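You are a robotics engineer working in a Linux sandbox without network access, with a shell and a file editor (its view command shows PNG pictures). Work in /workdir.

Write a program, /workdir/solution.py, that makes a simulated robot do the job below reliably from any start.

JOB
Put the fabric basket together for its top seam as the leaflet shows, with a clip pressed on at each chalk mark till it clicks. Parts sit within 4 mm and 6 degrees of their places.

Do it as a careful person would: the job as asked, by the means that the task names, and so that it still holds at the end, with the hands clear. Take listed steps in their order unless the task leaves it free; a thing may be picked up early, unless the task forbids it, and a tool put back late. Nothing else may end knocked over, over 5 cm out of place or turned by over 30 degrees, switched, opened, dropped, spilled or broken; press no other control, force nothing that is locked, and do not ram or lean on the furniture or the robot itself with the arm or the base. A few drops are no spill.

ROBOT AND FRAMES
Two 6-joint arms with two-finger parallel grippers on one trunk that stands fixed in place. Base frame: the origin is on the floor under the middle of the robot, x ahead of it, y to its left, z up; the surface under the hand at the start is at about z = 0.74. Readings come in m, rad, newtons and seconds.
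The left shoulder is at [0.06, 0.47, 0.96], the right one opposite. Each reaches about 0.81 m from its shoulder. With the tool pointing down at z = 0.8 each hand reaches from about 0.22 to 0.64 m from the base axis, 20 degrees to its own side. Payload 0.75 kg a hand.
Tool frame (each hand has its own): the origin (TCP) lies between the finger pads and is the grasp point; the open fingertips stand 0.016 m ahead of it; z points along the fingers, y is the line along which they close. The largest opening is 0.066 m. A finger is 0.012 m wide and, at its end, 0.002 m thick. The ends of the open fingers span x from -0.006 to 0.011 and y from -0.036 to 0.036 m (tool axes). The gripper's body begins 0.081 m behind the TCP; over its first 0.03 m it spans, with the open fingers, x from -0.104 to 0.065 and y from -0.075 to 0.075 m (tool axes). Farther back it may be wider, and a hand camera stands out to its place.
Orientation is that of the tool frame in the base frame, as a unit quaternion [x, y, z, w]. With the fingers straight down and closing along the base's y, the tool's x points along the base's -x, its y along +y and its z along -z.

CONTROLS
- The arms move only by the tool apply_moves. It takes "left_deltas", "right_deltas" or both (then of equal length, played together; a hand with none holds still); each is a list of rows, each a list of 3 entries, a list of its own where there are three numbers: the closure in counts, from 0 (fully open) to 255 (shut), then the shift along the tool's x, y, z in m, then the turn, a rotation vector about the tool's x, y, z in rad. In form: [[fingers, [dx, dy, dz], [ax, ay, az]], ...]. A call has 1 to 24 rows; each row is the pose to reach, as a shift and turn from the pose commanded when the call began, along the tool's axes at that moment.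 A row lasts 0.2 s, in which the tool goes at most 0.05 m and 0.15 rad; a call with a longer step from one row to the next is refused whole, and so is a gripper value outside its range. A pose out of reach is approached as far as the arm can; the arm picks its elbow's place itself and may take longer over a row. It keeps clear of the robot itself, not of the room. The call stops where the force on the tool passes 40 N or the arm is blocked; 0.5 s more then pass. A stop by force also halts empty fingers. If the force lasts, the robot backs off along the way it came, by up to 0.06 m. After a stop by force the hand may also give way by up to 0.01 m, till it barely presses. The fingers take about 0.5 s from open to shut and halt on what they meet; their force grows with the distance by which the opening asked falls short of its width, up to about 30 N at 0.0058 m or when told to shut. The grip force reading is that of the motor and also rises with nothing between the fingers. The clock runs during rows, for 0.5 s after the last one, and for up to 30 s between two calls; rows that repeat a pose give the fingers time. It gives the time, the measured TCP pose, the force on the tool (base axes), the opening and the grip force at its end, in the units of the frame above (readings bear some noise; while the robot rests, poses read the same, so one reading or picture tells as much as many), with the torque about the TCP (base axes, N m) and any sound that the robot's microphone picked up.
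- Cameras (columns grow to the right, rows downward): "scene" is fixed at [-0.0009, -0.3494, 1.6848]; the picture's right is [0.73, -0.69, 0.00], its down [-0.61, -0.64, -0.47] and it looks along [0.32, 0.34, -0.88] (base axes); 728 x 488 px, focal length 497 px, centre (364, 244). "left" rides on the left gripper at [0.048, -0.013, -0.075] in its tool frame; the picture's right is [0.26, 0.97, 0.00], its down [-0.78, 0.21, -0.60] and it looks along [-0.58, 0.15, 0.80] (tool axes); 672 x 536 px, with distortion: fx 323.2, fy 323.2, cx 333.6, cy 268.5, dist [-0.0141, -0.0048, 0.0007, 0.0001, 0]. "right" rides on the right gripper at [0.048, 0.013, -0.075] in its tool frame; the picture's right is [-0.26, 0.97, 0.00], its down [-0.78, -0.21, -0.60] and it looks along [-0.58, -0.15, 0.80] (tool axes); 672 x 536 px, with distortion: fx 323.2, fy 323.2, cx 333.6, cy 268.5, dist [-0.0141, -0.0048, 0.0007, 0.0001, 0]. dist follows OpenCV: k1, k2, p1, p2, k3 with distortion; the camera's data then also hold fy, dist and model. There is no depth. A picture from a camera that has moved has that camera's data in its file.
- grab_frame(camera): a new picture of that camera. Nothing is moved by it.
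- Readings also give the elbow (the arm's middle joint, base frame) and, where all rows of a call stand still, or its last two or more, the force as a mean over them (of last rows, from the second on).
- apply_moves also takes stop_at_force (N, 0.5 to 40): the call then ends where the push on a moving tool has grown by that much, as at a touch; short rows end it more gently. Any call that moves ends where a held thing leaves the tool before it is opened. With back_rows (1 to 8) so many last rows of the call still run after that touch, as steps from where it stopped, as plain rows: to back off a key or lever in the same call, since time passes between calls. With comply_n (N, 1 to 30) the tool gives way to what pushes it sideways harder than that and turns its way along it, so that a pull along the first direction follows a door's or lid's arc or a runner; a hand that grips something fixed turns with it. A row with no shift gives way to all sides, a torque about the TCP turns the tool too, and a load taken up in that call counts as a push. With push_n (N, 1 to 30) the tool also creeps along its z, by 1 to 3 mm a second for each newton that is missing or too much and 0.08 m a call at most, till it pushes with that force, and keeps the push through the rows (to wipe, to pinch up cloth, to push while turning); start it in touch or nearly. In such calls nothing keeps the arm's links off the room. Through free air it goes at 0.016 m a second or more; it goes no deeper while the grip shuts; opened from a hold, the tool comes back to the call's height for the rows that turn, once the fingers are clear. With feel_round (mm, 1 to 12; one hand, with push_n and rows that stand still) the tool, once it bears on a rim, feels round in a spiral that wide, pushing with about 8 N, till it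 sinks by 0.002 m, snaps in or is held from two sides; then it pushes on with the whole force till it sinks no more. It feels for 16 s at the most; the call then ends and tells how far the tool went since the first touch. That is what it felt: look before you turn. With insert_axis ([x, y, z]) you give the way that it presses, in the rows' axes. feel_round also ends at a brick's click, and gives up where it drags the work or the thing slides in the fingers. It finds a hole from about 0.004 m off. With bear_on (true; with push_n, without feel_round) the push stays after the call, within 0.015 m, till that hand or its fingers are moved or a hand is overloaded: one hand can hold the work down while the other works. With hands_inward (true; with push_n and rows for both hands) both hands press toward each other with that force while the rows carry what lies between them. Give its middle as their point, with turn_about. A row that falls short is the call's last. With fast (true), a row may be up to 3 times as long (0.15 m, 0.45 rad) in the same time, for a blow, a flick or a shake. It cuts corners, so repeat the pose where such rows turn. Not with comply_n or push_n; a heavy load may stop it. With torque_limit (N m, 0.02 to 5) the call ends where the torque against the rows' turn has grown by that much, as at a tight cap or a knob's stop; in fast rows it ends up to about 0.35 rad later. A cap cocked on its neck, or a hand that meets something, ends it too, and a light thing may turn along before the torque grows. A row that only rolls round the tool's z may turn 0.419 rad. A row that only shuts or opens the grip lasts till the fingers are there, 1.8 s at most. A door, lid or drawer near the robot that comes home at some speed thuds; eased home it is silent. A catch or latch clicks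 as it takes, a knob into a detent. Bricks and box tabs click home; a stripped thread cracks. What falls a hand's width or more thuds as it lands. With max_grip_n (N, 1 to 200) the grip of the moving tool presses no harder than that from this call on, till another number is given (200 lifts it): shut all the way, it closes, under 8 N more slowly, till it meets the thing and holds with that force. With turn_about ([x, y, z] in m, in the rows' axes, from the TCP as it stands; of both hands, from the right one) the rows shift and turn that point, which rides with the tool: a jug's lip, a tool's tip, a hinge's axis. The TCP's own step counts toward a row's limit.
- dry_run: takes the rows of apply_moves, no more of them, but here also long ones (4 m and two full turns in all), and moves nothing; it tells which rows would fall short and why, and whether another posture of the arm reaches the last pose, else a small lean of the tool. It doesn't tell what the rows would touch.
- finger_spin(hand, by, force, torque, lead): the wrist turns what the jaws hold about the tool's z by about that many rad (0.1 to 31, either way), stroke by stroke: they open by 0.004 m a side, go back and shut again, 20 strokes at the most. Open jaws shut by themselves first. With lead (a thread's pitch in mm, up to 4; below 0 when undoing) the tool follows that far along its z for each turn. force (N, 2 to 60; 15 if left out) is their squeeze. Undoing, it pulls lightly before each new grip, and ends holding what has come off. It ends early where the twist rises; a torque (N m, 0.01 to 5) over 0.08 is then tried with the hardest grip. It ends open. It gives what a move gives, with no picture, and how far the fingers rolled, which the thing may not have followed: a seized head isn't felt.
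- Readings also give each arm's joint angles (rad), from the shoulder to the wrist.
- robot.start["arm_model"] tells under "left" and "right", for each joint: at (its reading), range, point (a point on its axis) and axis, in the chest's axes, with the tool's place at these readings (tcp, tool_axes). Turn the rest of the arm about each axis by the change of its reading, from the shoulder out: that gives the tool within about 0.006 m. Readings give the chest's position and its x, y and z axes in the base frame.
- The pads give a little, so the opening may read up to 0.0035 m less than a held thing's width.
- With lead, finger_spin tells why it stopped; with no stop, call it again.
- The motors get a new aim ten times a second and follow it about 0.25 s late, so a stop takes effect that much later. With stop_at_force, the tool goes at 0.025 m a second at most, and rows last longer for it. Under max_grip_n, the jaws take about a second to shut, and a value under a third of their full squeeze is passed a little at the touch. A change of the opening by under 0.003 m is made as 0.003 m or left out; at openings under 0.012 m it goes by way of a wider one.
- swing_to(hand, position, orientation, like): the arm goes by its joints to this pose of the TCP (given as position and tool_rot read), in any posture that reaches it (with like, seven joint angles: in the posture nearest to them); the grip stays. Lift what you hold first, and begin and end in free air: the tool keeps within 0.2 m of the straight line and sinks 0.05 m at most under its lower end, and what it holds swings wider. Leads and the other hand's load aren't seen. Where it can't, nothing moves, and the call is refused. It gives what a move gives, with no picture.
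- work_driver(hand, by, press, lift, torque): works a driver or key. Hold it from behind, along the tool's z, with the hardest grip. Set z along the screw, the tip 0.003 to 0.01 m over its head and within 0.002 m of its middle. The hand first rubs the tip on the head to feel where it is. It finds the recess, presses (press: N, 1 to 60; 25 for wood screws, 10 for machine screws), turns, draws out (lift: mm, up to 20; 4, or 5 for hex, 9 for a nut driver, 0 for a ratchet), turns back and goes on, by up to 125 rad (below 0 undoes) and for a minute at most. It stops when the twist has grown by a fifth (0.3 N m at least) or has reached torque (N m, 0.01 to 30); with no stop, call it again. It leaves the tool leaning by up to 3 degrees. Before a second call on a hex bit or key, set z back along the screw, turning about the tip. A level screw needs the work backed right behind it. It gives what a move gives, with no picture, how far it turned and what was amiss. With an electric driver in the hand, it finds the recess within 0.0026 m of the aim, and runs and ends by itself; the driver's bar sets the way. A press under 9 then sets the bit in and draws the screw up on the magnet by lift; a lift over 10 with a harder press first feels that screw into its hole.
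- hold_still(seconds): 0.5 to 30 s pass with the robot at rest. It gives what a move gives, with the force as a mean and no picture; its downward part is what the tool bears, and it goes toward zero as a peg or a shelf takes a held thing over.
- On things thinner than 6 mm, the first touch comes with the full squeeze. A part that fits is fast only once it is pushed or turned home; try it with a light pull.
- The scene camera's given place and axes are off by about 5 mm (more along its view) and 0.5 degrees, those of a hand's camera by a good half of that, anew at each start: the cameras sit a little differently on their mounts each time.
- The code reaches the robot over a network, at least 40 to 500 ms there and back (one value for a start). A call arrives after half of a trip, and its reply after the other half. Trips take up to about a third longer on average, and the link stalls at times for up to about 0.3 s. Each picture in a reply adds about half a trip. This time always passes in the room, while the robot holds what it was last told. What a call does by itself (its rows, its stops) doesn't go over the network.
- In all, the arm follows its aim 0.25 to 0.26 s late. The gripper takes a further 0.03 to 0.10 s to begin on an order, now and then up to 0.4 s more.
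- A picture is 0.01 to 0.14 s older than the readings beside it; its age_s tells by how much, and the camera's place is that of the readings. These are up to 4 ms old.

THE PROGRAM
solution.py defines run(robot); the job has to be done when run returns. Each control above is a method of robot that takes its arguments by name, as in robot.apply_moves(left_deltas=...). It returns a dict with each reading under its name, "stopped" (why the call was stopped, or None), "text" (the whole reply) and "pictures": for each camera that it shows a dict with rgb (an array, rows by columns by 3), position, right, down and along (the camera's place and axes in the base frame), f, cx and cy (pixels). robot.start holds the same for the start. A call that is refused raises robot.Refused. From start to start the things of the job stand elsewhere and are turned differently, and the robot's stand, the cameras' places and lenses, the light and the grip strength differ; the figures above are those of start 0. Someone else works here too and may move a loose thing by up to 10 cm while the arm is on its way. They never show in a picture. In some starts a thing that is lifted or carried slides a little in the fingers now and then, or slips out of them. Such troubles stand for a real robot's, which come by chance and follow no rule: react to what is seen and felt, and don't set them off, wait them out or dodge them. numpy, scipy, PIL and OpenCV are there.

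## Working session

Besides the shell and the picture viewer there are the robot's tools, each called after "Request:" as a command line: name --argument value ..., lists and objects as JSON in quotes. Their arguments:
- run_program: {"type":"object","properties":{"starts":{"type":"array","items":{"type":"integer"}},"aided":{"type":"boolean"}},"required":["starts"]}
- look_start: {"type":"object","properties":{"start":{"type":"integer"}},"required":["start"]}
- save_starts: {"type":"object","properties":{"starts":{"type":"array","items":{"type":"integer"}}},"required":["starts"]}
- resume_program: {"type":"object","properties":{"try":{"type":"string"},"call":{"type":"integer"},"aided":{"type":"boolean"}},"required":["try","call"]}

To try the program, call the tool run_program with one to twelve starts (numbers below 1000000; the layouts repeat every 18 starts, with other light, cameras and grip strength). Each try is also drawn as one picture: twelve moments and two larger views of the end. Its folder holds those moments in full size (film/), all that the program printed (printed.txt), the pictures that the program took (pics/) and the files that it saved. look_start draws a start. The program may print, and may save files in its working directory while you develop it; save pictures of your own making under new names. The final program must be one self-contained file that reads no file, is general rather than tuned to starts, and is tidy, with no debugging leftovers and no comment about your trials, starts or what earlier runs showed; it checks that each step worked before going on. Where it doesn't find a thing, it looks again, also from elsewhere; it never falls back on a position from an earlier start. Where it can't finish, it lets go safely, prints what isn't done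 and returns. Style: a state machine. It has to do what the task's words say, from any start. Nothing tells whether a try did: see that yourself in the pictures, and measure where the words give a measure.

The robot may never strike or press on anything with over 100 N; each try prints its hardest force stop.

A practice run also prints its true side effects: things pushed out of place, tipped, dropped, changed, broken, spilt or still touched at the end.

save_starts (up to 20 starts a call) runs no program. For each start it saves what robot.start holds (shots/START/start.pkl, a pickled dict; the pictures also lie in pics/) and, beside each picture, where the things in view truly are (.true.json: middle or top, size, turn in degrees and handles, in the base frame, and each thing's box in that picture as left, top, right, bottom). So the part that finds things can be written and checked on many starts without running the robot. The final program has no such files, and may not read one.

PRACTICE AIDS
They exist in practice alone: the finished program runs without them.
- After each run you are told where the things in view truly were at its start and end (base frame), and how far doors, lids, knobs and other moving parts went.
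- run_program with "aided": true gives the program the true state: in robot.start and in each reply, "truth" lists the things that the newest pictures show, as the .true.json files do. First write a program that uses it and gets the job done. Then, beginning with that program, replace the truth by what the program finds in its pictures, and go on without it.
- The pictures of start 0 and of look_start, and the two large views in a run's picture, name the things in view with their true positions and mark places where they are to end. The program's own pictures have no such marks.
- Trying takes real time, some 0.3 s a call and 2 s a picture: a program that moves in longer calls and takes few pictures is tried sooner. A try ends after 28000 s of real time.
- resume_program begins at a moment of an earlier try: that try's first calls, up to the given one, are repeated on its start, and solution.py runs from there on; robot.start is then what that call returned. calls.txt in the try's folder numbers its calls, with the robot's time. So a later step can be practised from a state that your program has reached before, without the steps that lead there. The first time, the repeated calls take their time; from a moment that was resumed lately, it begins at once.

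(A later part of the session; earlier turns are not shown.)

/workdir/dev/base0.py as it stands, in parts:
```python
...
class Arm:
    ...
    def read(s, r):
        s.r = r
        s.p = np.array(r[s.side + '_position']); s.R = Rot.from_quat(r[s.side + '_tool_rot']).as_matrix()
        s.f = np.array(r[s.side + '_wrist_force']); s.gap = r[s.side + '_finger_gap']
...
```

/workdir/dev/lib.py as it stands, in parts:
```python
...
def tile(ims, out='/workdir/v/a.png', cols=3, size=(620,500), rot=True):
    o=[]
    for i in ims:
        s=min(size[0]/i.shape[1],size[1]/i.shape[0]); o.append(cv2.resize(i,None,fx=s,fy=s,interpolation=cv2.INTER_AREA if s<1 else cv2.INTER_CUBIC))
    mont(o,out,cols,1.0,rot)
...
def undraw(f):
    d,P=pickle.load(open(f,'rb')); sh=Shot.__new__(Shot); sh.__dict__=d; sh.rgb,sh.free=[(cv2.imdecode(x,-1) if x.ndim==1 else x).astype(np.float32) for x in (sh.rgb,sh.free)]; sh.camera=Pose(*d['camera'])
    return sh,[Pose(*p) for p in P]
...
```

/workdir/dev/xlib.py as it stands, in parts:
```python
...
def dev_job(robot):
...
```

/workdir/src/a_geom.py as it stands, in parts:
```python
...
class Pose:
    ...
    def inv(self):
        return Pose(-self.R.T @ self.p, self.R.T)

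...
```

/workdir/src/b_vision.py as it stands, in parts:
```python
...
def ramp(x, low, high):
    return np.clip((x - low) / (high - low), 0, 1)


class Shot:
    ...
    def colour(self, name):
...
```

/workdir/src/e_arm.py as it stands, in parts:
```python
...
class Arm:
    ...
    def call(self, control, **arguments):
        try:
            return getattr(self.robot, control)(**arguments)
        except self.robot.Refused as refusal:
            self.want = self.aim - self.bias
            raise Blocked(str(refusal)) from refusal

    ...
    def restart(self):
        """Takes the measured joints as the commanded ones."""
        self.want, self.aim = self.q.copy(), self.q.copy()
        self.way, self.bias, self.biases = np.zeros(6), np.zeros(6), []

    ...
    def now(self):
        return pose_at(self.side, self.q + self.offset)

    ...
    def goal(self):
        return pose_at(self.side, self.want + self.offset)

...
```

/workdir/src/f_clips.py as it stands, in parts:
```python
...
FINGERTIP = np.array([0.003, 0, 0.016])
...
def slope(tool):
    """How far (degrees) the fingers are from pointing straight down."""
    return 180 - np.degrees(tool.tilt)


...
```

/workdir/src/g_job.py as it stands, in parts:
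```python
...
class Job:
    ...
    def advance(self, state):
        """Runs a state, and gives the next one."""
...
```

```bash
cd /workdir && grep "locate shell" runs/058_start6443/log.txt | head -24 | cut -c1-120; python3 dev/mont.py -c 3 -s 0.65 $(ls runs/058_start6443/d*_shell.jpg | head -6); sed -n 120,175p src/c_models.py; cat dev/lib.py | head -60
```

```text
[14]   locate shell 0 0.29 59 [455.42  34.75 741.38] yaw 4.3 lean [-0.03 -0.54]
[16]   locate shell 1 0.60 156 [478.76  60.86 738.57] yaw 94.8 lean [ 0.1 -0.3]
[18]   locate shell 2 0.23 64 [454.48  35.01 741.74] yaw 5.1 lean [ 0.06 -0.44]
[20]   locate shell 3 0.25 63 [453.9   33.98 740.56] yaw 5.2 lean [ 0.04 -0.2 ]
[22]   locate shell 4 0.10 26 [450.8   54.95 740.35] yaw 0.9 lean [-0.08  0.11]
[24]   locate shell 5 0.14 29 [447.67  46.74 742.87] yaw 0.1 lean [-0.16 -0.06]
[26]   locate shell 6 0.19 41 [456.88  56.54 737.07] yaw 0.7 lean [0.19 0.21]
[28]   locate shell 7 0.14 36 [451.18  53.86 740.97] yaw 0.9 lean [-0.15  0.31]
[39]   locate shell 0 0.19 30 [455.69  34.29 741.35] yaw 4.5 lean [-0.02 -0.52]
[41]   locate shell 1 0.62 164 [478.59  61.08 738.51] yaw 95.1 lean [ 0.06 -0.37]
[43]   locate shell 2 0.23 62 [455.43  35.85 741.57] yaw 5.1 lean [ 0.05 -0.32]
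[45]   locate shell 3 0.26 63 [463.61  34.92 742.36] yaw 5.1 lean [ 0.15 -0.28]
[47]   locate shell 4 0.12 30 [450.66  54.63 741.16] yaw 1.1 lean [-0.15  0.1 ]
[49]   locate shell 5 0.26 54 [456.15  35.27 741.69] yaw 5.0 lean [ 0.09 -0.06]
[51]   locate shell 6 0.12 22 [451.    60.29 737.94] yaw 1.4 lean [0.11 0.16]
[53]   locate shell 7 0.13 34 [452.67  53.92 740.79] yaw 1.4 lean [-0.04  0.24]
[64]   locate shell 0 0.12 27 [457.4   39.32 739.97] yaw 3.6 lean [0.06 0.06]
[66]   locate shell 1 0.61 160 [478.92  60.89 738.6 ] yaw 94.7 lean [-0.07 -0.37]
[68]   locate shell 2 0.21 58 [454.91  35.37 741.59] yaw 5.3 lean [ 0.03 -0.31]
[70]   locate shell 3 0.24 61 [454.61  33.98 740.94] yaw 5.1 lean [ 0.08 -0.17]
[72]   locate shell 4 0.10 27 [450.92  54.77 740.78] yaw 0.9 lean [-0.09  0.1 ]
[74]   locate shell 5 0.11 22 [451.29  50.91 742.98] yaw 1.7 lean [-0.2  -0.04]
[76]   locate shell 6 0.14 31 [457.8   57.25 736.58] yaw 1.2 lean [0.36 0.11]
[78]   locate shell 7 0.10 27 [451.74  54.07 740.4 ] yaw 1.2 lean [-0.07  0.13]
def rim_pattern(points):
    """For places (mm) on the rim's level: masks of the shell, the open gap, the lining, the marks and the borders."""
    x, y = np.abs(points[..., 0]), np.abs(points[..., 1])
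    u, v = x - 88.7, y - 63.7
    out = np.hypot(np.maximum(u, 0), np.maximum(v, 0)) + np.minimum(np.maximum(u, v), 0) - 3.3
    into = 4.5 - np.hypot(np.maximum(x - 84, 0), np.maximum(y - 59, 0))
    ribs = (np.abs(x - 82.5) < 4) & (np.abs(y - 65) < 1.5) | (np.abs(x - 90) < 1.5) & (np.abs(y - 57.5) < 4)
    shell, chalk = np.abs(out - 1.5) < 1.5, np.abs(np.abs(x - 42) - 21) < 1.35
    borders = [b & (side * (x - y - 25) > 0) for b in (np.abs(out - 4) < 1, np.abs(into - 3.5) < 1) for side in (-1, 1)]
    gap, lining = (out < 0) & (into < 0) & ~ribs, (np.abs(into - 1.25) < 1.25) | ribs
    return [shell & ~chalk, gap, lining, shell & chalk] + borders


def match_rim(shot, basket, spot, others, half=36, reach=12):
    """Shifts the basket till the pattern of its rim around a spot explains the picture's colours best.

    half is in mm, reach in quarters of a mm. The share of the fit is that of the colours' variance.
    """
    cells = np.arange(-4 * half, 4 * half + 1) / 4
    grid = np.stack(np.meshgrid(cells, cells, [0]), -1)[:, :, 0] + 1000 * spot
    at = shot.project(basket(grid / 1000))
    seen = cv2.erode(shot.sample(shot.uncovered(others), at), np.ones((2 * reach + 1,) * 2)) > 0.99
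    masks = [(m & seen).astype(np.float32)[reach:-reach, reach:-reach] for m in rim_pattern(grid)]
    n = np.array([m.sum() + 1e-3 for m in masks])[:, None, None]
    r, g, _ = cv2.split(shot.sample(shot.rgb, at))
    explained = total = 0
    for image in (np.maximum(r, g), np.maximum(r - g, 0)):
        sums = np.array([cv2.matchTemplate(image, m, cv2.TM_CCORR) for m in masks])
        mean = sums.sum(0) ** 2 / n.sum()
        explained += (sums ** 2 / n).sum(0) - mean
        total += cv2.matchTemplate(image ** 2, sum(masks), cv2.TM_CCORR) - mean
    shifts = lattice(reach / 4000, 0.00025, (0, 1, 0), (1, 0, 0))
    shares = (explained / (total + 1)).ravel()
    best = (shares - 4000 * (shifts ** 2).sum(1)).argmax()
    return Fit(basket * Pose(shifts[best]), shares[best], int(n[:3].min() / 16))


def match_marks(shot, basket, seats):
    """Shifts the basket along its length till the chalk marks of some seats lie on pale spots of its rim."""
    shifts = np.arange(-0.009, 0.0091, 0.00025)
    marks = np.array([[(seat.p[0], np.sign(seat.p[1]) * y, RIM) for y in (0.0677, 0.0685, 0.0693)] for seat in seats])
    along = (shifts[:, None] + [-0.003, 0.003, -0.0004, 0.0004])[..., None] * [1, 0, 0]
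    pale = shot.sample(shot.colour('cool'), shot.project(basket(marks[:, :, None, None] + along)))
    nearness = np.minimum(1, 0.13 / np.linalg.norm(basket(marks[:, 0]) - shot.camera.p, axis=1))
    score = nearness @ ramp(pale[..., 2:].min(3) - pale[..., :2].max(3), 0.15, 0.7).max(1)
    best = (score * np.exp(-0.5 * (shifts / 0.008) ** 2)).argmax()
    if score[best] < 0.7:
        return basket
    peak = (score > 0.6 * score[best]) & (np.abs(shifts - shifts[best]) < 0.0025)
    return basket * Pose([shifts[peak].mean(), 0, 0])
import json, glob, pickle, sys, os, time
for _f in sorted(glob.glob('/workdir/src/*.py')): exec(compile(open(_f).read(), _f, 'exec'))
np.set_printoptions(precision=2, suppress=True, linewidth=220)
sys.path.insert(0,'/workdir/dev')
from mont import mont
def load(f):
    p = json.load(open(f.replace('.png', '.json'))); p['rgb'] = cv2.imread(f)[:, :, ::-1].copy(); return p
def draw(shot, fit, k=2, crop=True, pad=25):
    im = cv2.resize(shot.rgb[:, :, ::-1].astype(np.uint8), None, fx=k, fy=k, interpolation=cv2.INTER_CUBIC)
    fits = fit if isinstance(fit, list) else [fit]; allp=[]
    for f in fits:
        if not hasattr(f, 'debug'): continue
        now, goal, good = f.debug[:3]; allp.append(now)
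        for a, g in zip(now, good):
            cv2.circle(im, tuple(((a + 0.5) * k * 16 - 8).astype(int).tolist()), 18, (0, 255, 0) if g else (255, 0, 255), -1, cv2.LINE_AA, 4)
    if crop and allp:
        now=np.vstack(allp); lo = np.maximum((now.min(0) - pad) * k, 0).astype(int); hi = ((now.max(0) + pad) * k).astype(int)
        im = im[lo[1]:hi[1], lo[0]:hi[0]]
    return im
def tile(ims, out='/workdir/v/a.png', cols=3, size=(620,500), rot=True):
    o=[]
    for i in ims:
        s=min(size[0]/i.shape[1],size[1]/i.shape[0]); o.append(cv2.resize(i,None,fx=s,fy=s,interpolation=cv2.INTER_AREA if s<1 else cv2.INTER_CUBIC))
    mont(o,out,cols,1.0,rot)
def things(s):
    T={}
    for c in ['scene','left','right']:
        for t in json.load(open(f'/workdir/shots/{s}/pics/000_{c}.true.json'))['things']: T[(t['name'],tuple(t['centre']))]=t
    return list(T.values())
def true_pose(t): return flat(t['centre'][0],t['centre'][1],t['foot_top_z'][0],rad(t['yaw']))
def pp(T): return f"{T.p*1000} yaw {np.degrees(T.yaw):.1f} lean {np.degrees(T.R[:2,2])}"
def mounted(f, side, mt, gap=0.066):
    p=load(f); sh=Shot(p); tool=sh.camera*camera_mount(side).inv(); sh.camera=tool*mt; hide_fingers(sh,tool,gap); return sh
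def best_fit(shot,model,T,prior=(0.015,)*3+(0.04,)*3,others=()):
    return fit_outline(shot,model,T,prior,(30,14,6),others=others)
def refine(make,x,steps,shots,its=3):
    x=np.array(x,float)
    def cost(x,keep=False):
        m=make(*x); c=[]
        for s in shots:
            f=fit_outline(s[0],m,s[1],(0.03,)*3+(0.1,)*3,reaches=())
            c.append(np.mean(np.minimum(f.debug[4]**2,2.5)))
            if keep: s[1]=f.pose
        return np.mean(c)
    cost(x,True); c0=cost(x,True); print(c0)
    for it in range(its):
        for i,st in enumerate(steps):
            if not st: continue
            e=np.eye(len(x))[i]*st; a,b=cost(x-e),cost(x+e); cur=a+b-2*c0
            t=np.clip((a-b)/(2*cur),-2,2) if cur>0 else np.sign(a-b)
            c=cost(x+t*e)
            if c<c0: x=x+t*e; c0=c
        c0=cost(x,True); print(x,c0,flush=True)
    return x
def undraw(f):
    d,P=pickle.load(open(f,'rb')); sh=Shot.__new__(Shot); sh.__dict__=d; sh.rgb,sh.free=[(cv2.imdecode(x,-1) if x.ndim==1 else x).astype(np.float32) for x in (sh.rgb,sh.free)]; sh.camera=Pose(*d['camera'])
    return sh,[Pose(*p) for p in P]
def rectify(shot,T,xr,yr,z,k=16,plane='xy',grid=5):
    xs=np.arange(xr[0],xr[1],1/k); ys=np.arange(yr[1],yr[0],-1/k); X,Y=np.meshgrid(xs,ys); Z=np.full_like(X,z)
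    P=np.stack({'xy':[X,Y,Z],'xz':[X,Z,Y],'yz':[Z,X,Y]}[plane],-1)/1000
```

View /workdir/v/a.png

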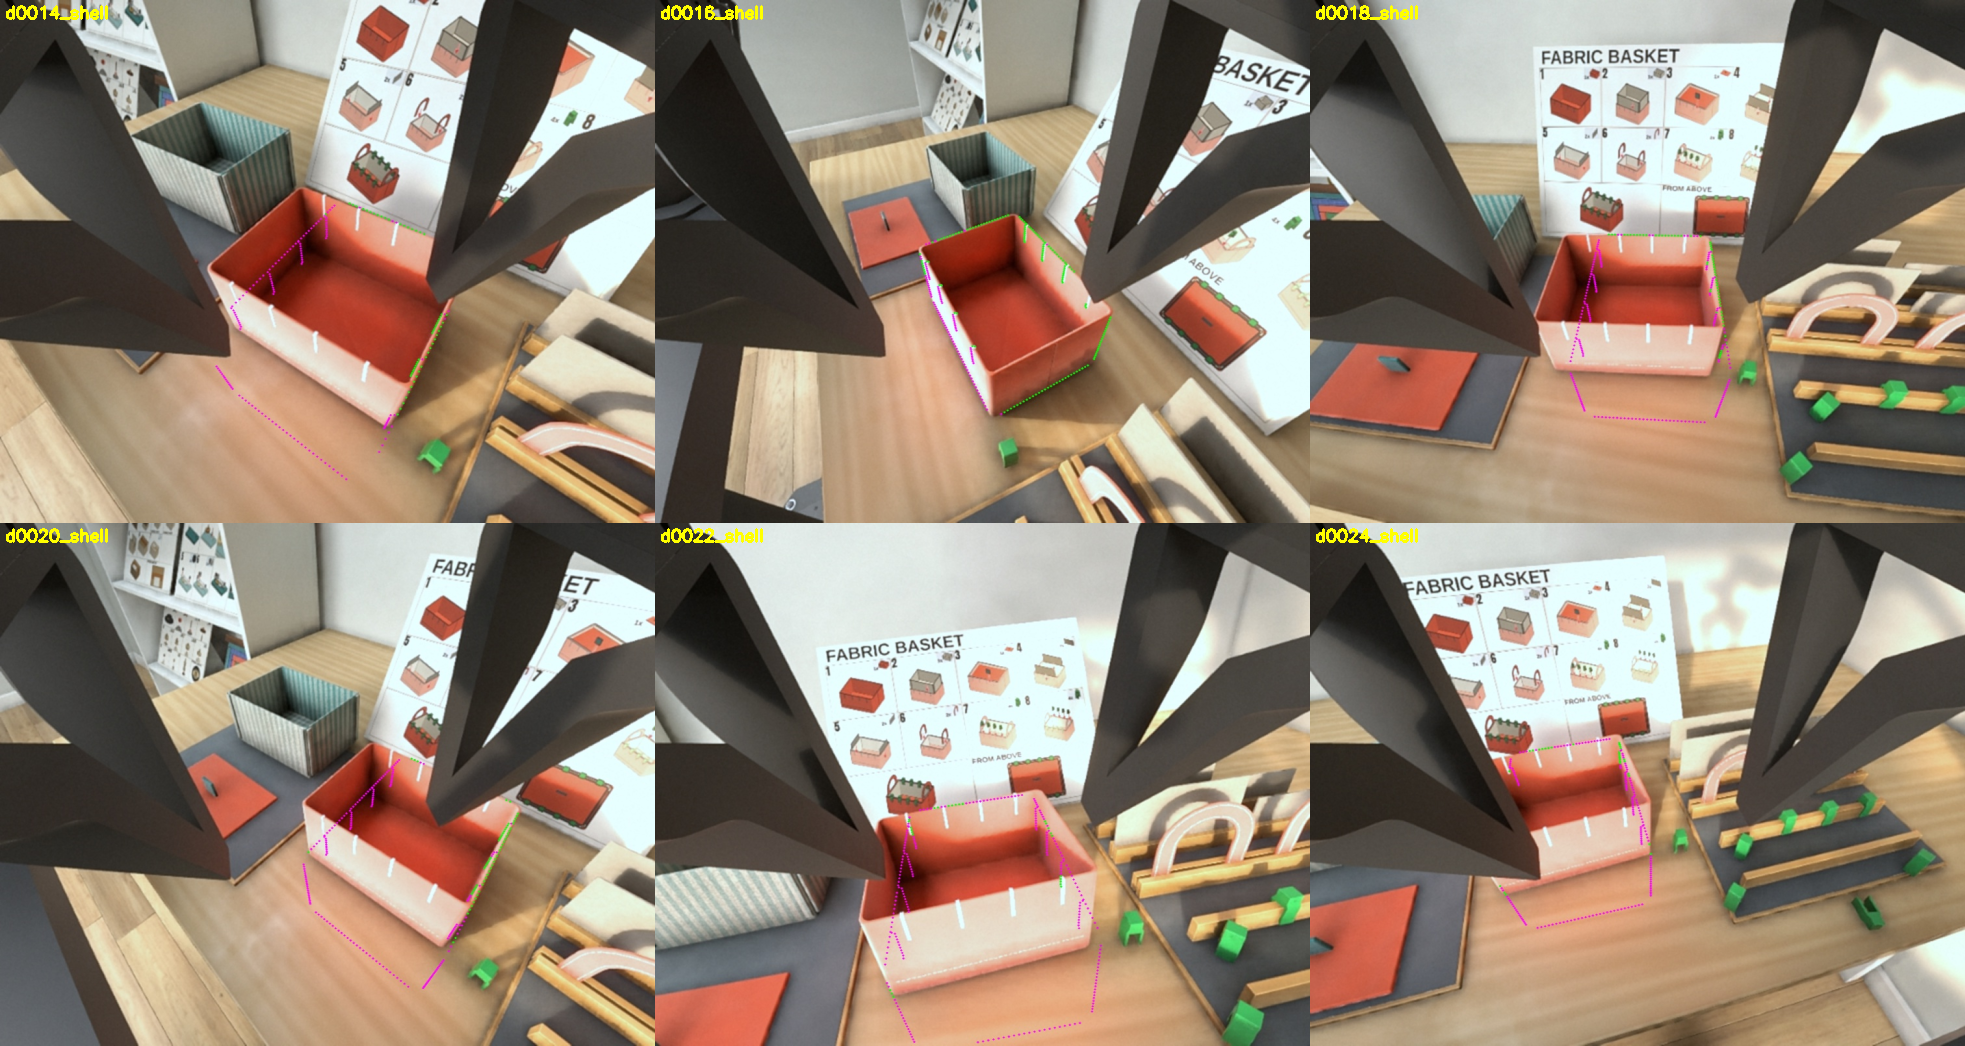

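```bash
cd /workdir && python3 - <<'E'
exec(open('dev/lib.py').read())
fs=sorted(glob.glob('runs/058_start6443/d*_shell.pkl'))
print(len(fs))
ims=[]
for i in (0,1,4):
    sh,P=undraw(fs[i]); sh.maps={}
    r,g,b=cv2.split(cv2.GaussianBlur(sh.rgb,(0,0),0.7)); top=np.maximum(np.maximum(r,g),b)+8
    hue=(g-b)/np.maximum(r-b,1)
    for m in (sh.colour('red'),sh.colour('pink'),ramp(hue,0.6,0.0)*ramp((r-g)/top,0.03,0.1)):
        ims.append(cv2.cvtColor((255*m).astype(np.uint8),cv2.COLOR_GRAY2BGR))
    if i==4:
        for name,(x,y) in dict(wall=(330,440),wall2=(300,420),wallfar=(310,305),tablebounce=(330,490),tb2=(250,510),table=(500,520),inside=(300,360)).items(): print(name, sh.rgb[y-2:y+3,x-2:x+3].mean((0,1)))
    if i==1:
        for name,(x,y) in dict(wall=(305,340),wall2=(325,380),tablebounce=(270,370),tb2=(290,430)).items(): print(name, sh.rgb[y-2:y+3,x-2:x+3].mean((0,1)))
tile(ims,cols=3,size=(400,320),rot=False)
E
```

```text
72
wall [90.56 94.08 79.28]
wall2 [121.88 148.76 145.52]
tablebounce [196.76 176.4  138.12]
tb2 [142.4  136.28 119.  ]
wall [208.8  210.44 206.52]
wall2 [231.84 254.84 255.  ]
wallfar [230.44 235.36 214.92]
tablebounce [213.8  216.08 214.08]
tb2 [202.44 202.56 197.28]
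table [224.96 233.16 229.6 ]
inside [231.96 254.96 255.  ]
```

View /workdir/v/a.png

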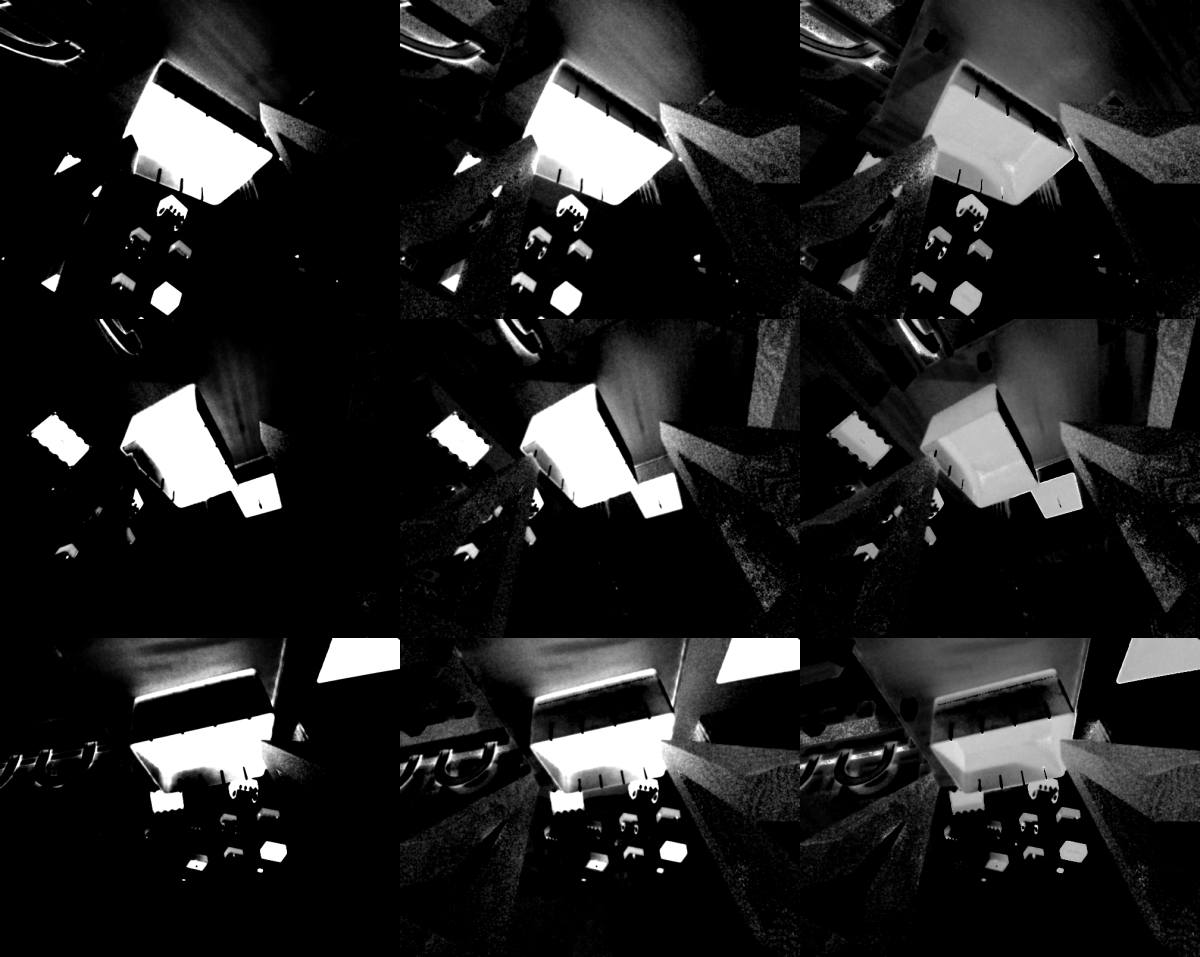

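```bash
cd /workdir && ls runs/056_start6367/pics/*.png | xargs -n1 basename | tr '\n' ' ' | cut -c1-600; python3 dev/mont.py -c 4 -s 0.5 $(ls runs/056_start6367/pics/*.png | sed -n 15,26p); grep -A32 "STATE put_insert" runs/058_start6367/log.txt | head -36 | cut -c1-170
```

```text
000_left.png 000_right.png 000_scene.png 004_right.png 006_right.png 009_right.png 012_right.png 015_right.png 017_right.png 020_right.png 022_right.png 026_left.png 029_left.png 032_left.png 034_left.png 037_left.png 039_left.png 043_left.png 051_left.png 055_left.png 057_left.png 062_left.png 065_left.png 077_left.png 086_left.png 088_left.png 092_left.png 094_left.png 097_left.png 099_left.png 102_left.png 104_left.png 108_left.png 110_left.png 112_left.png 121_left.png 129_left.png 132_left.png 135_left.png 137_left.png 147_left.png 149_left.png 151_left.png 160_left.png 169_left.png 171_l
[39] STATE put_insert t=83
[41]   in hand 0.93 78 [-0.31 -0.59  0.94] rot [-0.22 -0.19  0.09]
[41]   mouth 0.86 68 [-2.14 -0.65  0.65] rot [ 0.05 -0.03 -0.14]
[42]       stroke [-2.47 -2.09 -0.79] [-9.54 11.11 -2.4 ]
[43]       stroke [-1.94 -0.03 -0.55] [5.38 5.76 0.46]
[44]       stroke [ 0.28  0.75 -0.46] [2.51 3.15 0.38]
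[45]   in hand 0.94 79 [-0.08 -0.1  -0.  ] rot [-0.01  0.03 -0.02]
[45]   mouth 0.95 62 [-0.09  1.12  0.03] rot [-0.   -0.    0.12]
[45]    miss [  0.67   0.93 110.39] rot [ 0.15 -0.06 -0.16] [  0.84  -0.79 110.39]
[45]    TRUE basket shell [0.445, 0.053, 0.79] -98.0 0 [0.74, 0.84]
[45]    TRUE striped lining [0.446, 0.052, 0.897] -98.0 0 [0.848, 0.946]
[45]    TRUE base pad [0.373, 0.385, 0.765] -96.0 0 [0.748, 0.782]
[45] STATE lower_lining t=96
[46]       sink [0.24 0.16 0.26] [-0.24 -0.79  4.01] [ 1.6 -0.2  2.1]
[47]       sink [-0.12  0.54  0.35] [-0.43 -0.57  2.96] [1.5 0.3 2.6]
[49]       sink [ 0.21 -0.24  0.33] [-2.56 -1.26  3.48] [ 0.2 -1.4  3.2]
[52] STATE check_insert t=111
[54]   locate shell 0 0.62 186 [452.68  58.   740.45] yaw 82.8 lean [ 0.27 -0.18]
[54]   check 0.99 85 [-0.06  0.24 -0.83] rot [-0.19  0.31 -0.28]
[54]    TRUE basket shell [0.445, 0.053, 0.79] -98.0 0 [0.74, 0.84]
[54]    TRUE striped lining [0.444, 0.053, 0.792] -98.0 0 [0.744, 0.84]
[54]    TRUE base pad [0.373, 0.385, 0.765] -96.0 0 [0.748, 0.782]
[54] STATE take_insert t=114
[56]   locate pad 0 1.00 163 [379.08 388.58 750.73] yaw 84.4 lean [-0.34  0.25]
[59]   before 0.99 124 [0.02 0.28 1.57] rot [ 0.11  0.04 -0.03]
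[60]       stroke [ 1.46 -1.86  0.24] [10.03  5.2   7.31]
[61]       stroke [0.06 0.42 0.06] [0.5  4.73 1.65]
[62]   grasp [ 0.  0. 30.] rot [-179.32    0.    -15.69] [-0.45  1.6  -1.23] rot [-0.05 -0.15  0.  ] 0.004
[63] STATE put_insert t=135
[66]   in hand 0.96 27 [-0.12  0.32 -1.67] rot [0.35 0.21 0.12]
[67]       stroke [1.08 0.76 0.37] [ 5.43 -7.62 -2.67]
[68]       stroke [ 0.05  0.4  -0.4 ] [-0.84  2.85 -2.06]
[69]   basket 1.00 62 [ 0.41 -2.68 -0.9 ] rot [-0.1   0.02  0.16]
[69]    miss [  0.86  -2.49 111.02] rot [ 0.06  0.09 -0.04] [ -2.76  -0.48 111.02]
[69]    TRUE basket shell [0.445, 0.053, 0.79] -98.0 0 [0.74, 0.84]
[69]    TRUE striped lining [0.444, 0.053, 0.792] -98.0 0 [0.744, 0.84]
```

View /workdir/v/a.png

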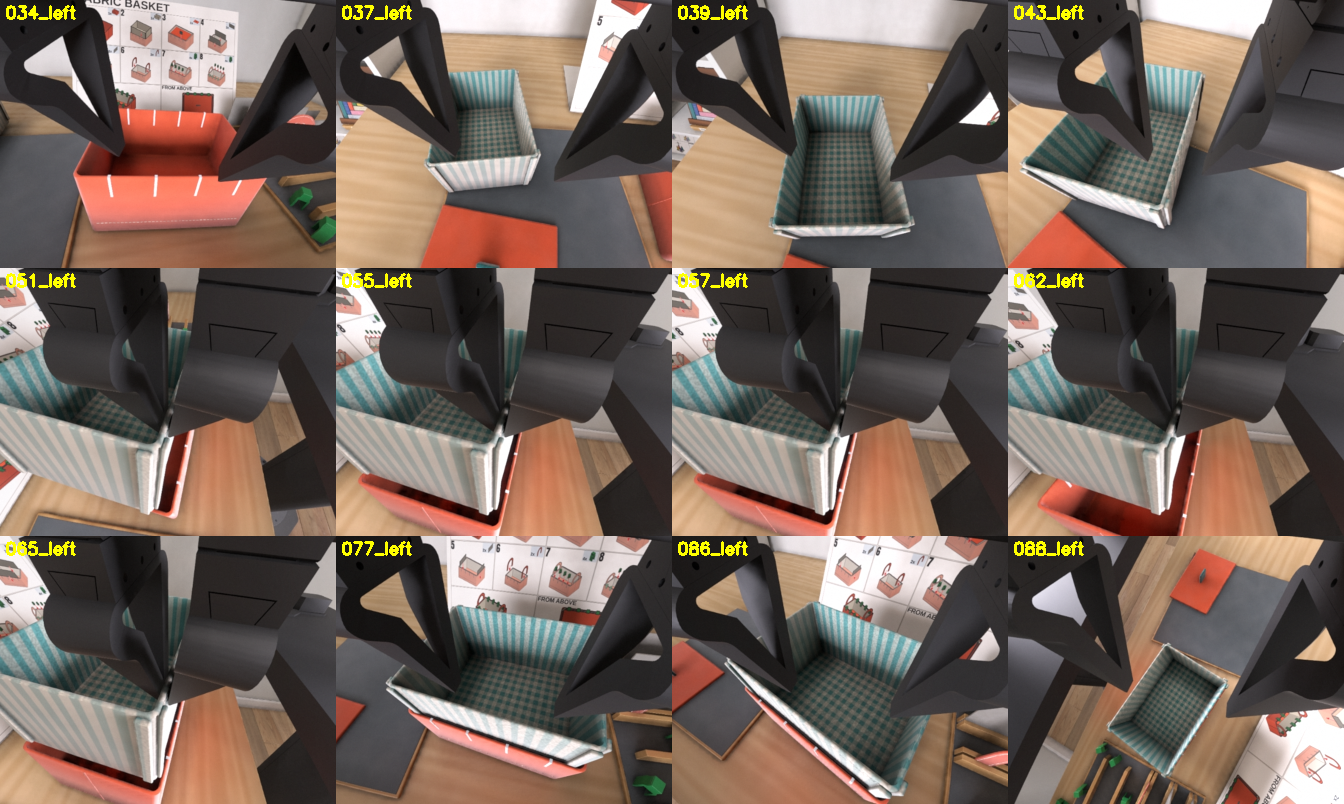

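```bash
cd /workdir && cat dev/mk.py; sed -n '/^def run(robot)/,$p' solution.py; ls runs/058_start6367/c00[3-5]*; sed -n 45,90p runs/056_start6367/calls.txt | tr '\n' ';'
```

```text
#!/usr/bin/env python3
"""mk.py [final] | [resume RUN CALL [STATE]] [extra.py]"""
import sys, glob, re, ast
a=sys.argv[1:]; src=''.join(open(f).read() for f in sorted(glob.glob('/workdir/src/*.py')))
if a[:1]==['final']:
    src=''.join(l for l in src.splitlines(True) if not l.rstrip().endswith('#D'))
else:
    src=src.replace("    job, state = Job(robot), 'survey'\n",'')
    src+=open('/workdir/dev/xlib.py').read()
    for f in a:
        if f.endswith('.py'): src+=open(f).read()
    a=[x for x in a if not x.endswith('.py')]
    if a[:1]==['resume']:
        f=sorted(glob.glob(f'/workdir/runs/{a[1]}/c{int(a[2]):04d}_*.ck'))[0]; print(f)
        src+=f"\nRESUME=({open(f,'rb').read()!r},{int(a[2])},{(a[3] if len(a)>3 else None)!r})\n"
ast.parse(src); open('/workdir/solution.py','w').write(src); print(src.count('\n'),'lines')
def run(robot):
    job, state = dev_job(robot)  #D
    while state:
        checkpoint(job, state)  #D
        state = job.advance(state)


import pickle, time
np.set_printoptions(precision=2, suppress=True, linewidth=200)
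def pp(T): return f"{T.p*1000} yaw {np.degrees(T.yaw):.1f} lean {np.degrees(T.R[:2,2])}"
def pv(T): return f"{T.p*1000} rot {np.degrees(turn_of(T.R))}"
class Counting:
    def __init__(s, robot, n=0): s.r, s.n, s.start, s.Refused, s.last = robot, n, robot.start, robot.Refused, robot.start
    def __getattr__(s, k):
        f = getattr(s.r, k)
        def g(**a):
            s.n += 1; r = f(**a); s.last = r if 'time_s' in r else s.last
            if 'truth' in r and r.get('pictures'): DEV['truth'] = r['truth']
            if r.get('stopped') or r.get('heard'): log('   ##', r.get('stopped'), r.get('heard'))
            return r
        return g
DEV = {'robot': None, 'truth': [], 'n': 0, 'log': None}
def log(*a):
    if DEV['log'] is None: DEV['log'] = open('log.txt', 'w')
    print(f"[{DEV['robot'].n if DEV['robot'] else 0}]", *a, file=DEV['log'], flush=True)
def draw(shot, fits, name, k=1.5):
    im = cv2.resize(np.clip(shot.rgb[:, :, ::-1], 0, 255).astype(np.uint8), None, fx=k, fy=k, interpolation=cv2.INTER_CUBIC)
    for f in fits:
        if not hasattr(f, 'debug'): continue
        for a, g in zip(f.debug[0], f.debug[2]):
            cv2.circle(im, tuple(((a + 0.5) * k * 16 - 8).astype(int).tolist()), 16, (0, 255, 0) if g else (255, 0, 255), -1, cv2.LINE_AA, 4)
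    n = DEV['robot'].n if DEV['robot'] else 0
    cv2.imwrite(f'd{n:04d}_{name}.jpg', im)
    d = dict(shot.__dict__, camera=(shot.camera.p, shot.camera.R), read=None, maps={}, rgb=cv2.imencode('.png', np.clip(shot.rgb, 0, 255).astype(np.uint8))[1], free=cv2.imencode('.png', shot.free.astype(np.uint8))[1])
    d = {k: v for k, v in d.items() if not isinstance(v, Pose)}
    pickle.dump((d, [(f.pose.p, f.pose.R) for f in fits]), open(f'd{n:04d}_{name}.pkl', 'wb'))
def tell(*names):
    for t in DEV['truth']:
        if any(n in t['name'] for n in names): log('   TRUE', t['name'], t['centre'], t['yaw'], t['tilt'], t['foot_top_z'])
def true_clip(pose):
    c=[t for t in DEV['truth'] if 'clip' in t['name']]
    if not c: return ''
    t=min(c,key=lambda t:np.linalg.norm(t['centre']-pose([0,0,0.0165]))); return f"true {t['tilt']} {np.round((t['centre']-pose([0,0,0.0165]))*1000)}"
def freeze(x):
    if isinstance(x, Scene) and DEV.get('in_scene'): return ('@s',)
    for k, v in globals().items():
        if v is x and k.isupper() and not isinstance(x, (int, float, str, bool, type(None), tuple, np.ndarray)): return ('@g', k)
    if isinstance(x, Counting): return ('@r',)
    if isinstance(x, Shot): return None
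    if type(x) is list and x and isinstance(x[0], np.ndarray) and x[0].ndim == 3: return ('@l', [None] * 7)
    if type(x) is dict: return ('@d', [(freeze(k), freeze(v)) for k, v in x.items()])
    if type(x) in (list, tuple): return ('@l' if type(x) is list else '@t', [freeze(v) for v in x])
    if type(x).__name__ in globals() and hasattr(x, '__dict__') and type(x).__module__ == Pose.__module__: return ('@o', type(x).__name__, {k: freeze(v) for k, v in x.__dict__.items() if k not in ('reply', 'debug')})
    return x
def thaw(x):
    if type(x) is not tuple: return x
    if x[0] == '@g': return globals()[x[1]]
    if x[0] == '@r': return DEV['robot']
    if x[0] == '@s': return None
    if x[0] == '@d': return {thaw(k): thaw(v) for k, v in x[1]}
    if x[0] in ('@l', '@t'): return (list if x[0] == '@l' else tuple)(thaw(v) for v in x[1])
    o = object.__new__(globals()[x[1]]); o.__dict__.update({k: thaw(v) for k, v in x[2].items()}); return o
def checkpoint(job, state):
    log('STATE', state, f"t={DEV['robot'].last.get('time_s',0):.0f}")
    pickle.dump(DEV.get('moves'), open('moves.pkl', 'wb'))
    DEV['in_scene'] = True; sc = freeze({k: v for k, v in job.scene.__dict__.items() if k != 'arms'})
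    pickle.dump(((freeze(job), sc), state), open(f"c{DEV['robot'].n:04d}_{state}.ck", 'wb'))
RESUME = None
def dev_job(robot):
    if not RESUME:
        DEV['robot'] = Counting(robot); return Job(DEV['robot']), 'survey'
    DEV['robot'] = Counting(robot, RESUME[1]); j, state = pickle.loads(RESUME[0]); job = thaw(j[0])
    job.scene = object.__new__(Scene); job.scene.__dict__.update(thaw(j[1])); job.scene.arms = [job.left, job.right]; job.left.scene = job.right.scene = job.scene; job.place = job.scene.place
    for a in (job.left, job.right): a.heard=''; a.take(robot.start); a.__dict__.setdefault('glimpses', [None] * 7)
    job.__dict__.setdefault('tried', [])
    return job, RESUME[2] or state
runs/058_start6367/c0039_put_insert.ck
runs/058_start6367/c0045_lower_lining.ck
runs/058_start6367/c0052_check_insert.ck
runs/058_start6367/c0054_take_insert.ck
45 97.9 s apply_moves;46 99.5 s apply_moves;47 101.6 s apply_moves;48 101.8 s grab_frame;49 104.3 s apply_moves;50 104.6 s grab_frame;51 108.1 s apply_moves;52 110.0 s apply_moves;53 111.2 s apply_moves;54 113.6 s apply_moves;55 115.9 s apply_moves;56 117.5 s apply_moves;57 119.7 s apply_moves;58 123.9 s apply_moves;59 124.2 s grab_frame;60 127.3 s apply_moves;61 132.3 s apply_moves;62 133.7 s apply_moves;63 136.1 s apply_moves;64 138.1 s apply_moves;65 142.5 s apply_moves;66 142.8 s grab_frame;67 149.3 s apply_moves;68 149.6 s grab_frame;69 156.7 s apply_moves;70 158.7 s apply_moves;71 159.0 s grab_frame;72 162.6 s apply_moves;73 162.9 s grab_frame;74 168.0 s apply_moves;75 168.4 s grab_frame;76 172.0 s apply_moves;77 172.2 s grab_frame;78 177.2 s apply_moves;79 177.5 s grab_frame;80 180.9 s apply_moves;81 181.3 s grab_frame;82 188.5 s apply_moves;83 189.9 s apply_moves;84 190.3 s grab_frame;85 194.0 s apply_moves;86 194.3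 s grab_frame;87 198.3 s apply_moves;88 198.6 s grab_frame;89 202.0 s apply_moves;90 206.7 s apply_moves;
```

```bash
cd /workdir && mkdir -p x && cat > x/jam1.py <<'E'

def truth(job, note):
    r = job.left.call('grab_frame', camera='scene')
    print(note, [(t['name'][:8], t['centre'], t['yaw'], t['tilt'], t['foot_top_z']) for t in r['truth'] if 'lining' in t['name'] or 'shell' in t['name']])
def run(robot):
    job, state = dev_job(robot)
    for a in job.scene.arms: a.restart()
    job.left.grip = 0
    truth(job, 'start')
    state = 'check_insert'
    for i in range(4):
        state = job.advance(state)
        truth(job, state)
E
python3 dev/mk.py resume 058_start6367 52 x/jam1.py
```

```text
/workdir/runs/058_start6367/c0052_check_insert.ck
2274 lines
```

Request:
resume_program --try "056_start6367" --call 57 --aided true

```text
start 6367: the program ran to its end; ended at 170 s after 23 calls; force stops 0; side effects: none; picture: runs/059_start6367/film.png
truly, at the start (base frame, m): basket shell middle [0.445, 0.053, 0.79], turned -98.0 degrees; striped lining middle [0.557, 0.411, 0.796], turned 9.0 degrees; base pad middle [0.373, 0.385, 0.765], turned -96.0 degrees; long stiffener middle [0.573, -0.198, 0.794], turned -90.0 degrees; short stiffener middle [0.572, -0.35, 0.777], turned -90.0 degrees; basket handle middle [0.469, -0.188, 0.8], turned -90.0 degrees; long stiffener middle [0.523, -0.198, 0.794], turned -90.0 degrees; short stiffener middle [0.522, -0.35, 0.777], turned -90.0 degrees; basket handle middle [0.469, -0.332, 0.8], turned -90.0 degrees; binding clip middle [0.372, -0.136, 0.764], turned 142.0 degrees; binding clip middle [0.436, -0.202, 0.764], turned -77.0 degrees; binding clip middle [0.409, -0.29, 0.769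], turned -90.0 degrees; binding clip middle [0.349, -0.443, 0.747], turned -76.0 degrees; binding clip middle [0.328, -0.127, 0.764], turned -141.0 degrees; binding clip middle [0.325, -0.242, 0.764], turned 32.0 degrees; binding clip middle [0.288, -0.312, 0.749], turned -86.0 degrees
truly, at the end (base frame, m): basket shell middle [0.448, 0.053, 0.79], turned -99.0 degrees; striped lining middle [0.448, 0.054, 0.846], turned -99.0 degrees; base pad middle [0.373, 0.385, 0.765], turned -96.0 degrees; long stiffener middle [0.573, -0.198, 0.794], turned -90.0 degrees; short stiffener middle [0.572, -0.35, 0.777], turned -90.0 degrees; basket handle middle [0.469, -0.188, 0.8], turned -90.0 degrees; long stiffener middle [0.523, -0.198, 0.794], turned -90.0 degrees; short stiffener middle [0.522, -0.35, 0.777], turned -90.0 degrees; basket handle middle [0.469, -0.332, 0.8], turned -90.0 degrees; binding clip middle [0.372, -0.136, 0.764], turned 142.0 degrees; binding clip middle [0.436, -0.202, 0.764], turned -77.0 degrees; binding clip middle [0.409, -0.29, 0.769], turned -90.0 degrees; binding clip middle [0.349, -0.443, 0.747], turned -76.0 degrees; binding clip middle [0.328, -0.127, 0.764], turned -141.0 degrees; binding clip middle [0.325, -0.242, 0.764], turned 32.0 degrees; binding clip middle [0.288, -0.312, 0.749], turned -86.0 degrees
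start [('basket s', [0.448, 0.053, 0.79], -99.0, 0, [0.74, 0.84]), ('striped ', [0.448, 0.054, 0.846], -99.0, 2, [0.794, 0.898])]
Setback in check_insert: the lining sat too high
recover [('basket s', [0.448, 0.053, 0.79], -99.0, 0, [0.74, 0.84]), ('striped ', [0.448, 0.054, 0.846], -99.0, 2, [0.794, 0.898])]
check_insert [('basket s', [0.448, 0.053, 0.79], -99.0, 0, [0.74, 0.84]), ('striped ', [0.448, 0.054, 0.846], -99.0, 2, [0.794, 0.898])]
Setback in check_insert: the lining sat too high
recover [('basket s', [0.448, 0.053, 0.79], -99.0, 0, [0.74, 0.84]), ('striped ', [0.448, 0.054, 0.846], -99.0, 2, [0.794, 0.898])]
check_insert [('basket s', [0.448, 0.053, 0.79], -99.0, 0, [0.74, 0.84]), ('striped ', [0.448, 0.054, 0.846], -99.0, 2, [0.794, 0.898])]
```

```bash
cd /workdir && cat runs/059_start6367/log.txt | cut -c1-170; python3 dev/mont.py -c 2 -s 0.55 $(ls runs/059_start6367/d*_check.jpg); python3 - <<'E'
import pickle, numpy as np
exec(open('/workdir/dev/lib.py').read())
import os
f='/workdir/runs/059_start6367/moves.pkl'
print(os.path.exists(f))
E
```

```text
[55]   locate shell 0 0.31 98 [475.96  75.8  739.4 ] yaw 81.1 lean [-1.45  0.36]
[57]   locate shell 1 0.47 182 [456.12  58.99 739.27] yaw 81.1 lean [-0.69 -0.17]
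[59]   locate shell 2 0.51 160 [456.48  58.63 741.57] yaw 81.2 lean [-0.03  0.02]
[59]   check 0.87 80 [-0.17  0.28 53.32] rot [-0.53  1.5  -0.07]
[59]    TRUE basket shell [0.448, 0.053, 0.79] -99.0 0 [0.74, 0.84]
[59]    TRUE striped lining [0.448, 0.054, 0.846] -99.0 2 [0.794, 0.898]
[59]    TRUE base pad [0.373, 0.385, 0.765] -96.0 0 [0.748, 0.782]
[63] SETBACK in check_insert: the lining sat too high
[68]   locate shell 0 0.54 169 [456.28  59.08 740.69] yaw 81.3 lean [ 0.02 -0.13]
[68]   check 0.94 85 [-0.79 -0.02 53.08] rot [-0.71  1.87 -0.03]
[68]    TRUE basket shell [0.448, 0.053, 0.79] -99.0 0 [0.74, 0.84]
[68]    TRUE striped lining [0.448, 0.054, 0.846] -99.0 2 [0.794, 0.898]
[68]    TRUE base pad [0.373, 0.385, 0.765] -96.0 0 [0.748, 0.782]
[72] SETBACK in check_insert: the lining sat too high
False
```

View /workdir/v/a.png

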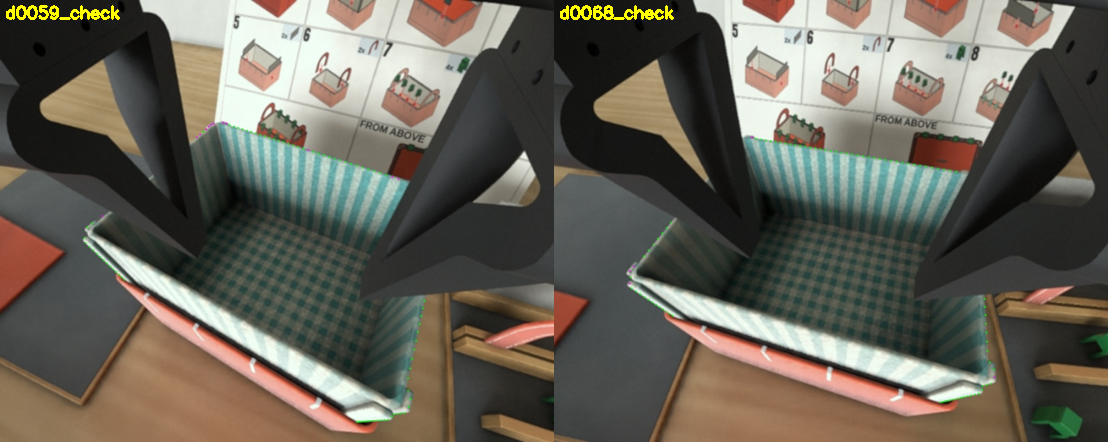

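```bash
cd /workdir && cat runs/059_start6367/calls.txt | tail -24 | tr '\n' ';'; cat > x/jam1.py <<'E'

def truth(job, note):
    r = job.left.call('grab_frame', camera='scene')
    print(note, [(t['name'][:8], t['centre'], t['yaw'], t['tilt'], t['foot_top_z']) for t in r['truth'] if 'lining' in t['name'] or 'shell' in t['name']])
def run(robot):
    job, state = dev_job(robot)
    for a in job.scene.arms: a.restart()
    job.left.grip = 0
    arm = job.left
    take, line = arm.take, arm.line
    def t(r):
        take(r); print('  ', r['time_s'], job.place['shell'].inv()(arm.now(FINGERTIP))*1000, job.place['shell'].inv()(arm.goal(FINGERTIP))*1000, arm.force, r['stopped'], round(slope(arm.now)))
    def l(*a, **k):
        try: line(*a, **k)
        except Blocked as e: print('blocked', e); raise
    arm.take, arm.line = t, l
    state = 'check_insert'
    for i in range(1):
        state = job.advance(state)
        truth(job, state)
E
python3 dev/mk.py resume 058_start6367 52 x/jam1.py
```

```text
57 119.7 s apply_moves;58 120.0 s grab_frame;59 123.2 s apply_moves;60 123.5 s grab_frame;61 127.7 s apply_moves;62 127.9 s grab_frame;63 132.3 s apply_moves;64 132.6 s grab_frame;65 136.9 s apply_moves;66 141.5 s apply_moves;67 142.9 s apply_moves;68 145.3 s apply_moves;69 145.6 s grab_frame;70 147.8 s apply_moves;71 148.1 s grab_frame;72 153.3 s apply_moves;73 153.6 s grab_frame;74 157.8 s apply_moves;75 162.9 s apply_moves;76 164.3 s apply_moves;77 166.7 s apply_moves;78 167.0 s grab_frame;79 169.1 s apply_moves;80 169.4 s grab_frame;/workdir/runs/058_start6367/c0052_check_insert.ck
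2281 lines
```

Request:
resume_program --try "056_start6367" --call 57 --aided true

```text
start 6367: the program ran to its end; ended at 146 s after 11 calls; force stops 0; side effects: none; picture: runs/060_start6367/film.png
truly, at the start (base frame, m): basket shell middle [0.445, 0.053, 0.79], turned -98.0 degrees; striped lining middle [0.557, 0.411, 0.796], turned 9.0 degrees; base pad middle [0.373, 0.385, 0.765], turned -96.0 degrees; long stiffener middle [0.573, -0.198, 0.794], turned -90.0 degrees; short stiffener middle [0.572, -0.35, 0.777], turned -90.0 degrees; basket handle middle [0.469, -0.188, 0.8], turned -90.0 degrees; long stiffener middle [0.523, -0.198, 0.794], turned -90.0 degrees; short stiffener middle [0.522, -0.35, 0.777], turned -90.0 degrees; basket handle middle [0.469, -0.332, 0.8], turned -90.0 degrees; binding clip middle [0.372, -0.136, 0.764], turned 142.0 degrees; binding clip middle [0.436, -0.202, 0.764], turned -77.0 degrees; binding clip middle [0.409, -0.29, 0.769], turned -90.0 degrees; binding clip middle [0.349, -0.443, 0.747], turned -76.0 degrees; binding clip middle [0.328, -0.127, 0.764], turned -141.0 degrees; binding clip middle [0.325, -0.242, 0.764], turned 32.0 degrees; binding clip middle [0.288, -0.312, 0.749], turned -86.0 degrees
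truly, at the end (base frame, m): basket shell middle [0.448, 0.053, 0.79], turned -99.0 degrees; striped lining middle [0.448, 0.054, 0.846], turned -99.0 degrees; base pad middle [0.373, 0.385, 0.765], turned -96.0 degrees; long stiffener middle [0.573, -0.198, 0.794], turned -90.0 degrees; short stiffener middle [0.572, -0.35, 0.777], turned -90.0 degrees; basket handle middle [0.469, -0.188, 0.8], turned -90.0 degrees; long stiffener middle [0.523, -0.198, 0.794], turned -90.0 degrees; short stiffener middle [0.522, -0.35, 0.777], turned -90.0 degrees; basket handle middle [0.469, -0.332, 0.8], turned -90.0 degrees; binding clip middle [0.372, -0.136, 0.764], turned 142.0 degrees; binding clip middle [0.436, -0.202, 0.764], turned -77.0 degrees; binding clip middle [0.409, -0.29, 0.769], turned -90.0 degrees; binding clip middle [0.349, -0.443, 0.747], turned -76.0 degrees; binding clip middle [0.328, -0.127, 0.764], turned -141.0 degrees; binding clip middle [0.325, -0.242, 0.764], turned 32.0 degrees; binding clip middle [0.288, -0.312, 0.749], turned -86.0 degrees
   122.7 [ 13.93  37.6  182.75] [ 15.89  40.31 172.04] [-8.7 10.3 -3.3] None 4
   127.5 [-11.74 112.13 301.95] [-10.79 112.78 294.53] [ 4.7 -5.  -0.2] None 2
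   132.3 [-21.58  44.8  175.23] [-24.17  47.64 168.69] [-5.3  7.3 -0.3] None 1
   137.0 [-23.9   43.4  173.78] [-24.68  47.56 167.72] [-2.7  3.9 -0.1] None 1
   141.7 [-54.33  34.85 180.57] [-52.49  36.18 175.45] [  7.7 -10.3   0.1] None 16
blocked out of reach
   143.2 [-32.34  56.31 212.14] [-31.79  57.9  205.45] [ 7.5 -7.6  0.2] None 16
   145.7 [-31.99  56.67 211.64] [-31.79  57.9  205.45] [ 3.2 -2.8  1.4] None 16
Setback in check_insert: the lining sat too high
recover [('basket s', [0.448, 0.053, 0.79], -99.0, 0, [0.74, 0.84]), ('striped ', [0.448, 0.054, 0.846], -99.0, 2, [0.794, 0.898])]
```

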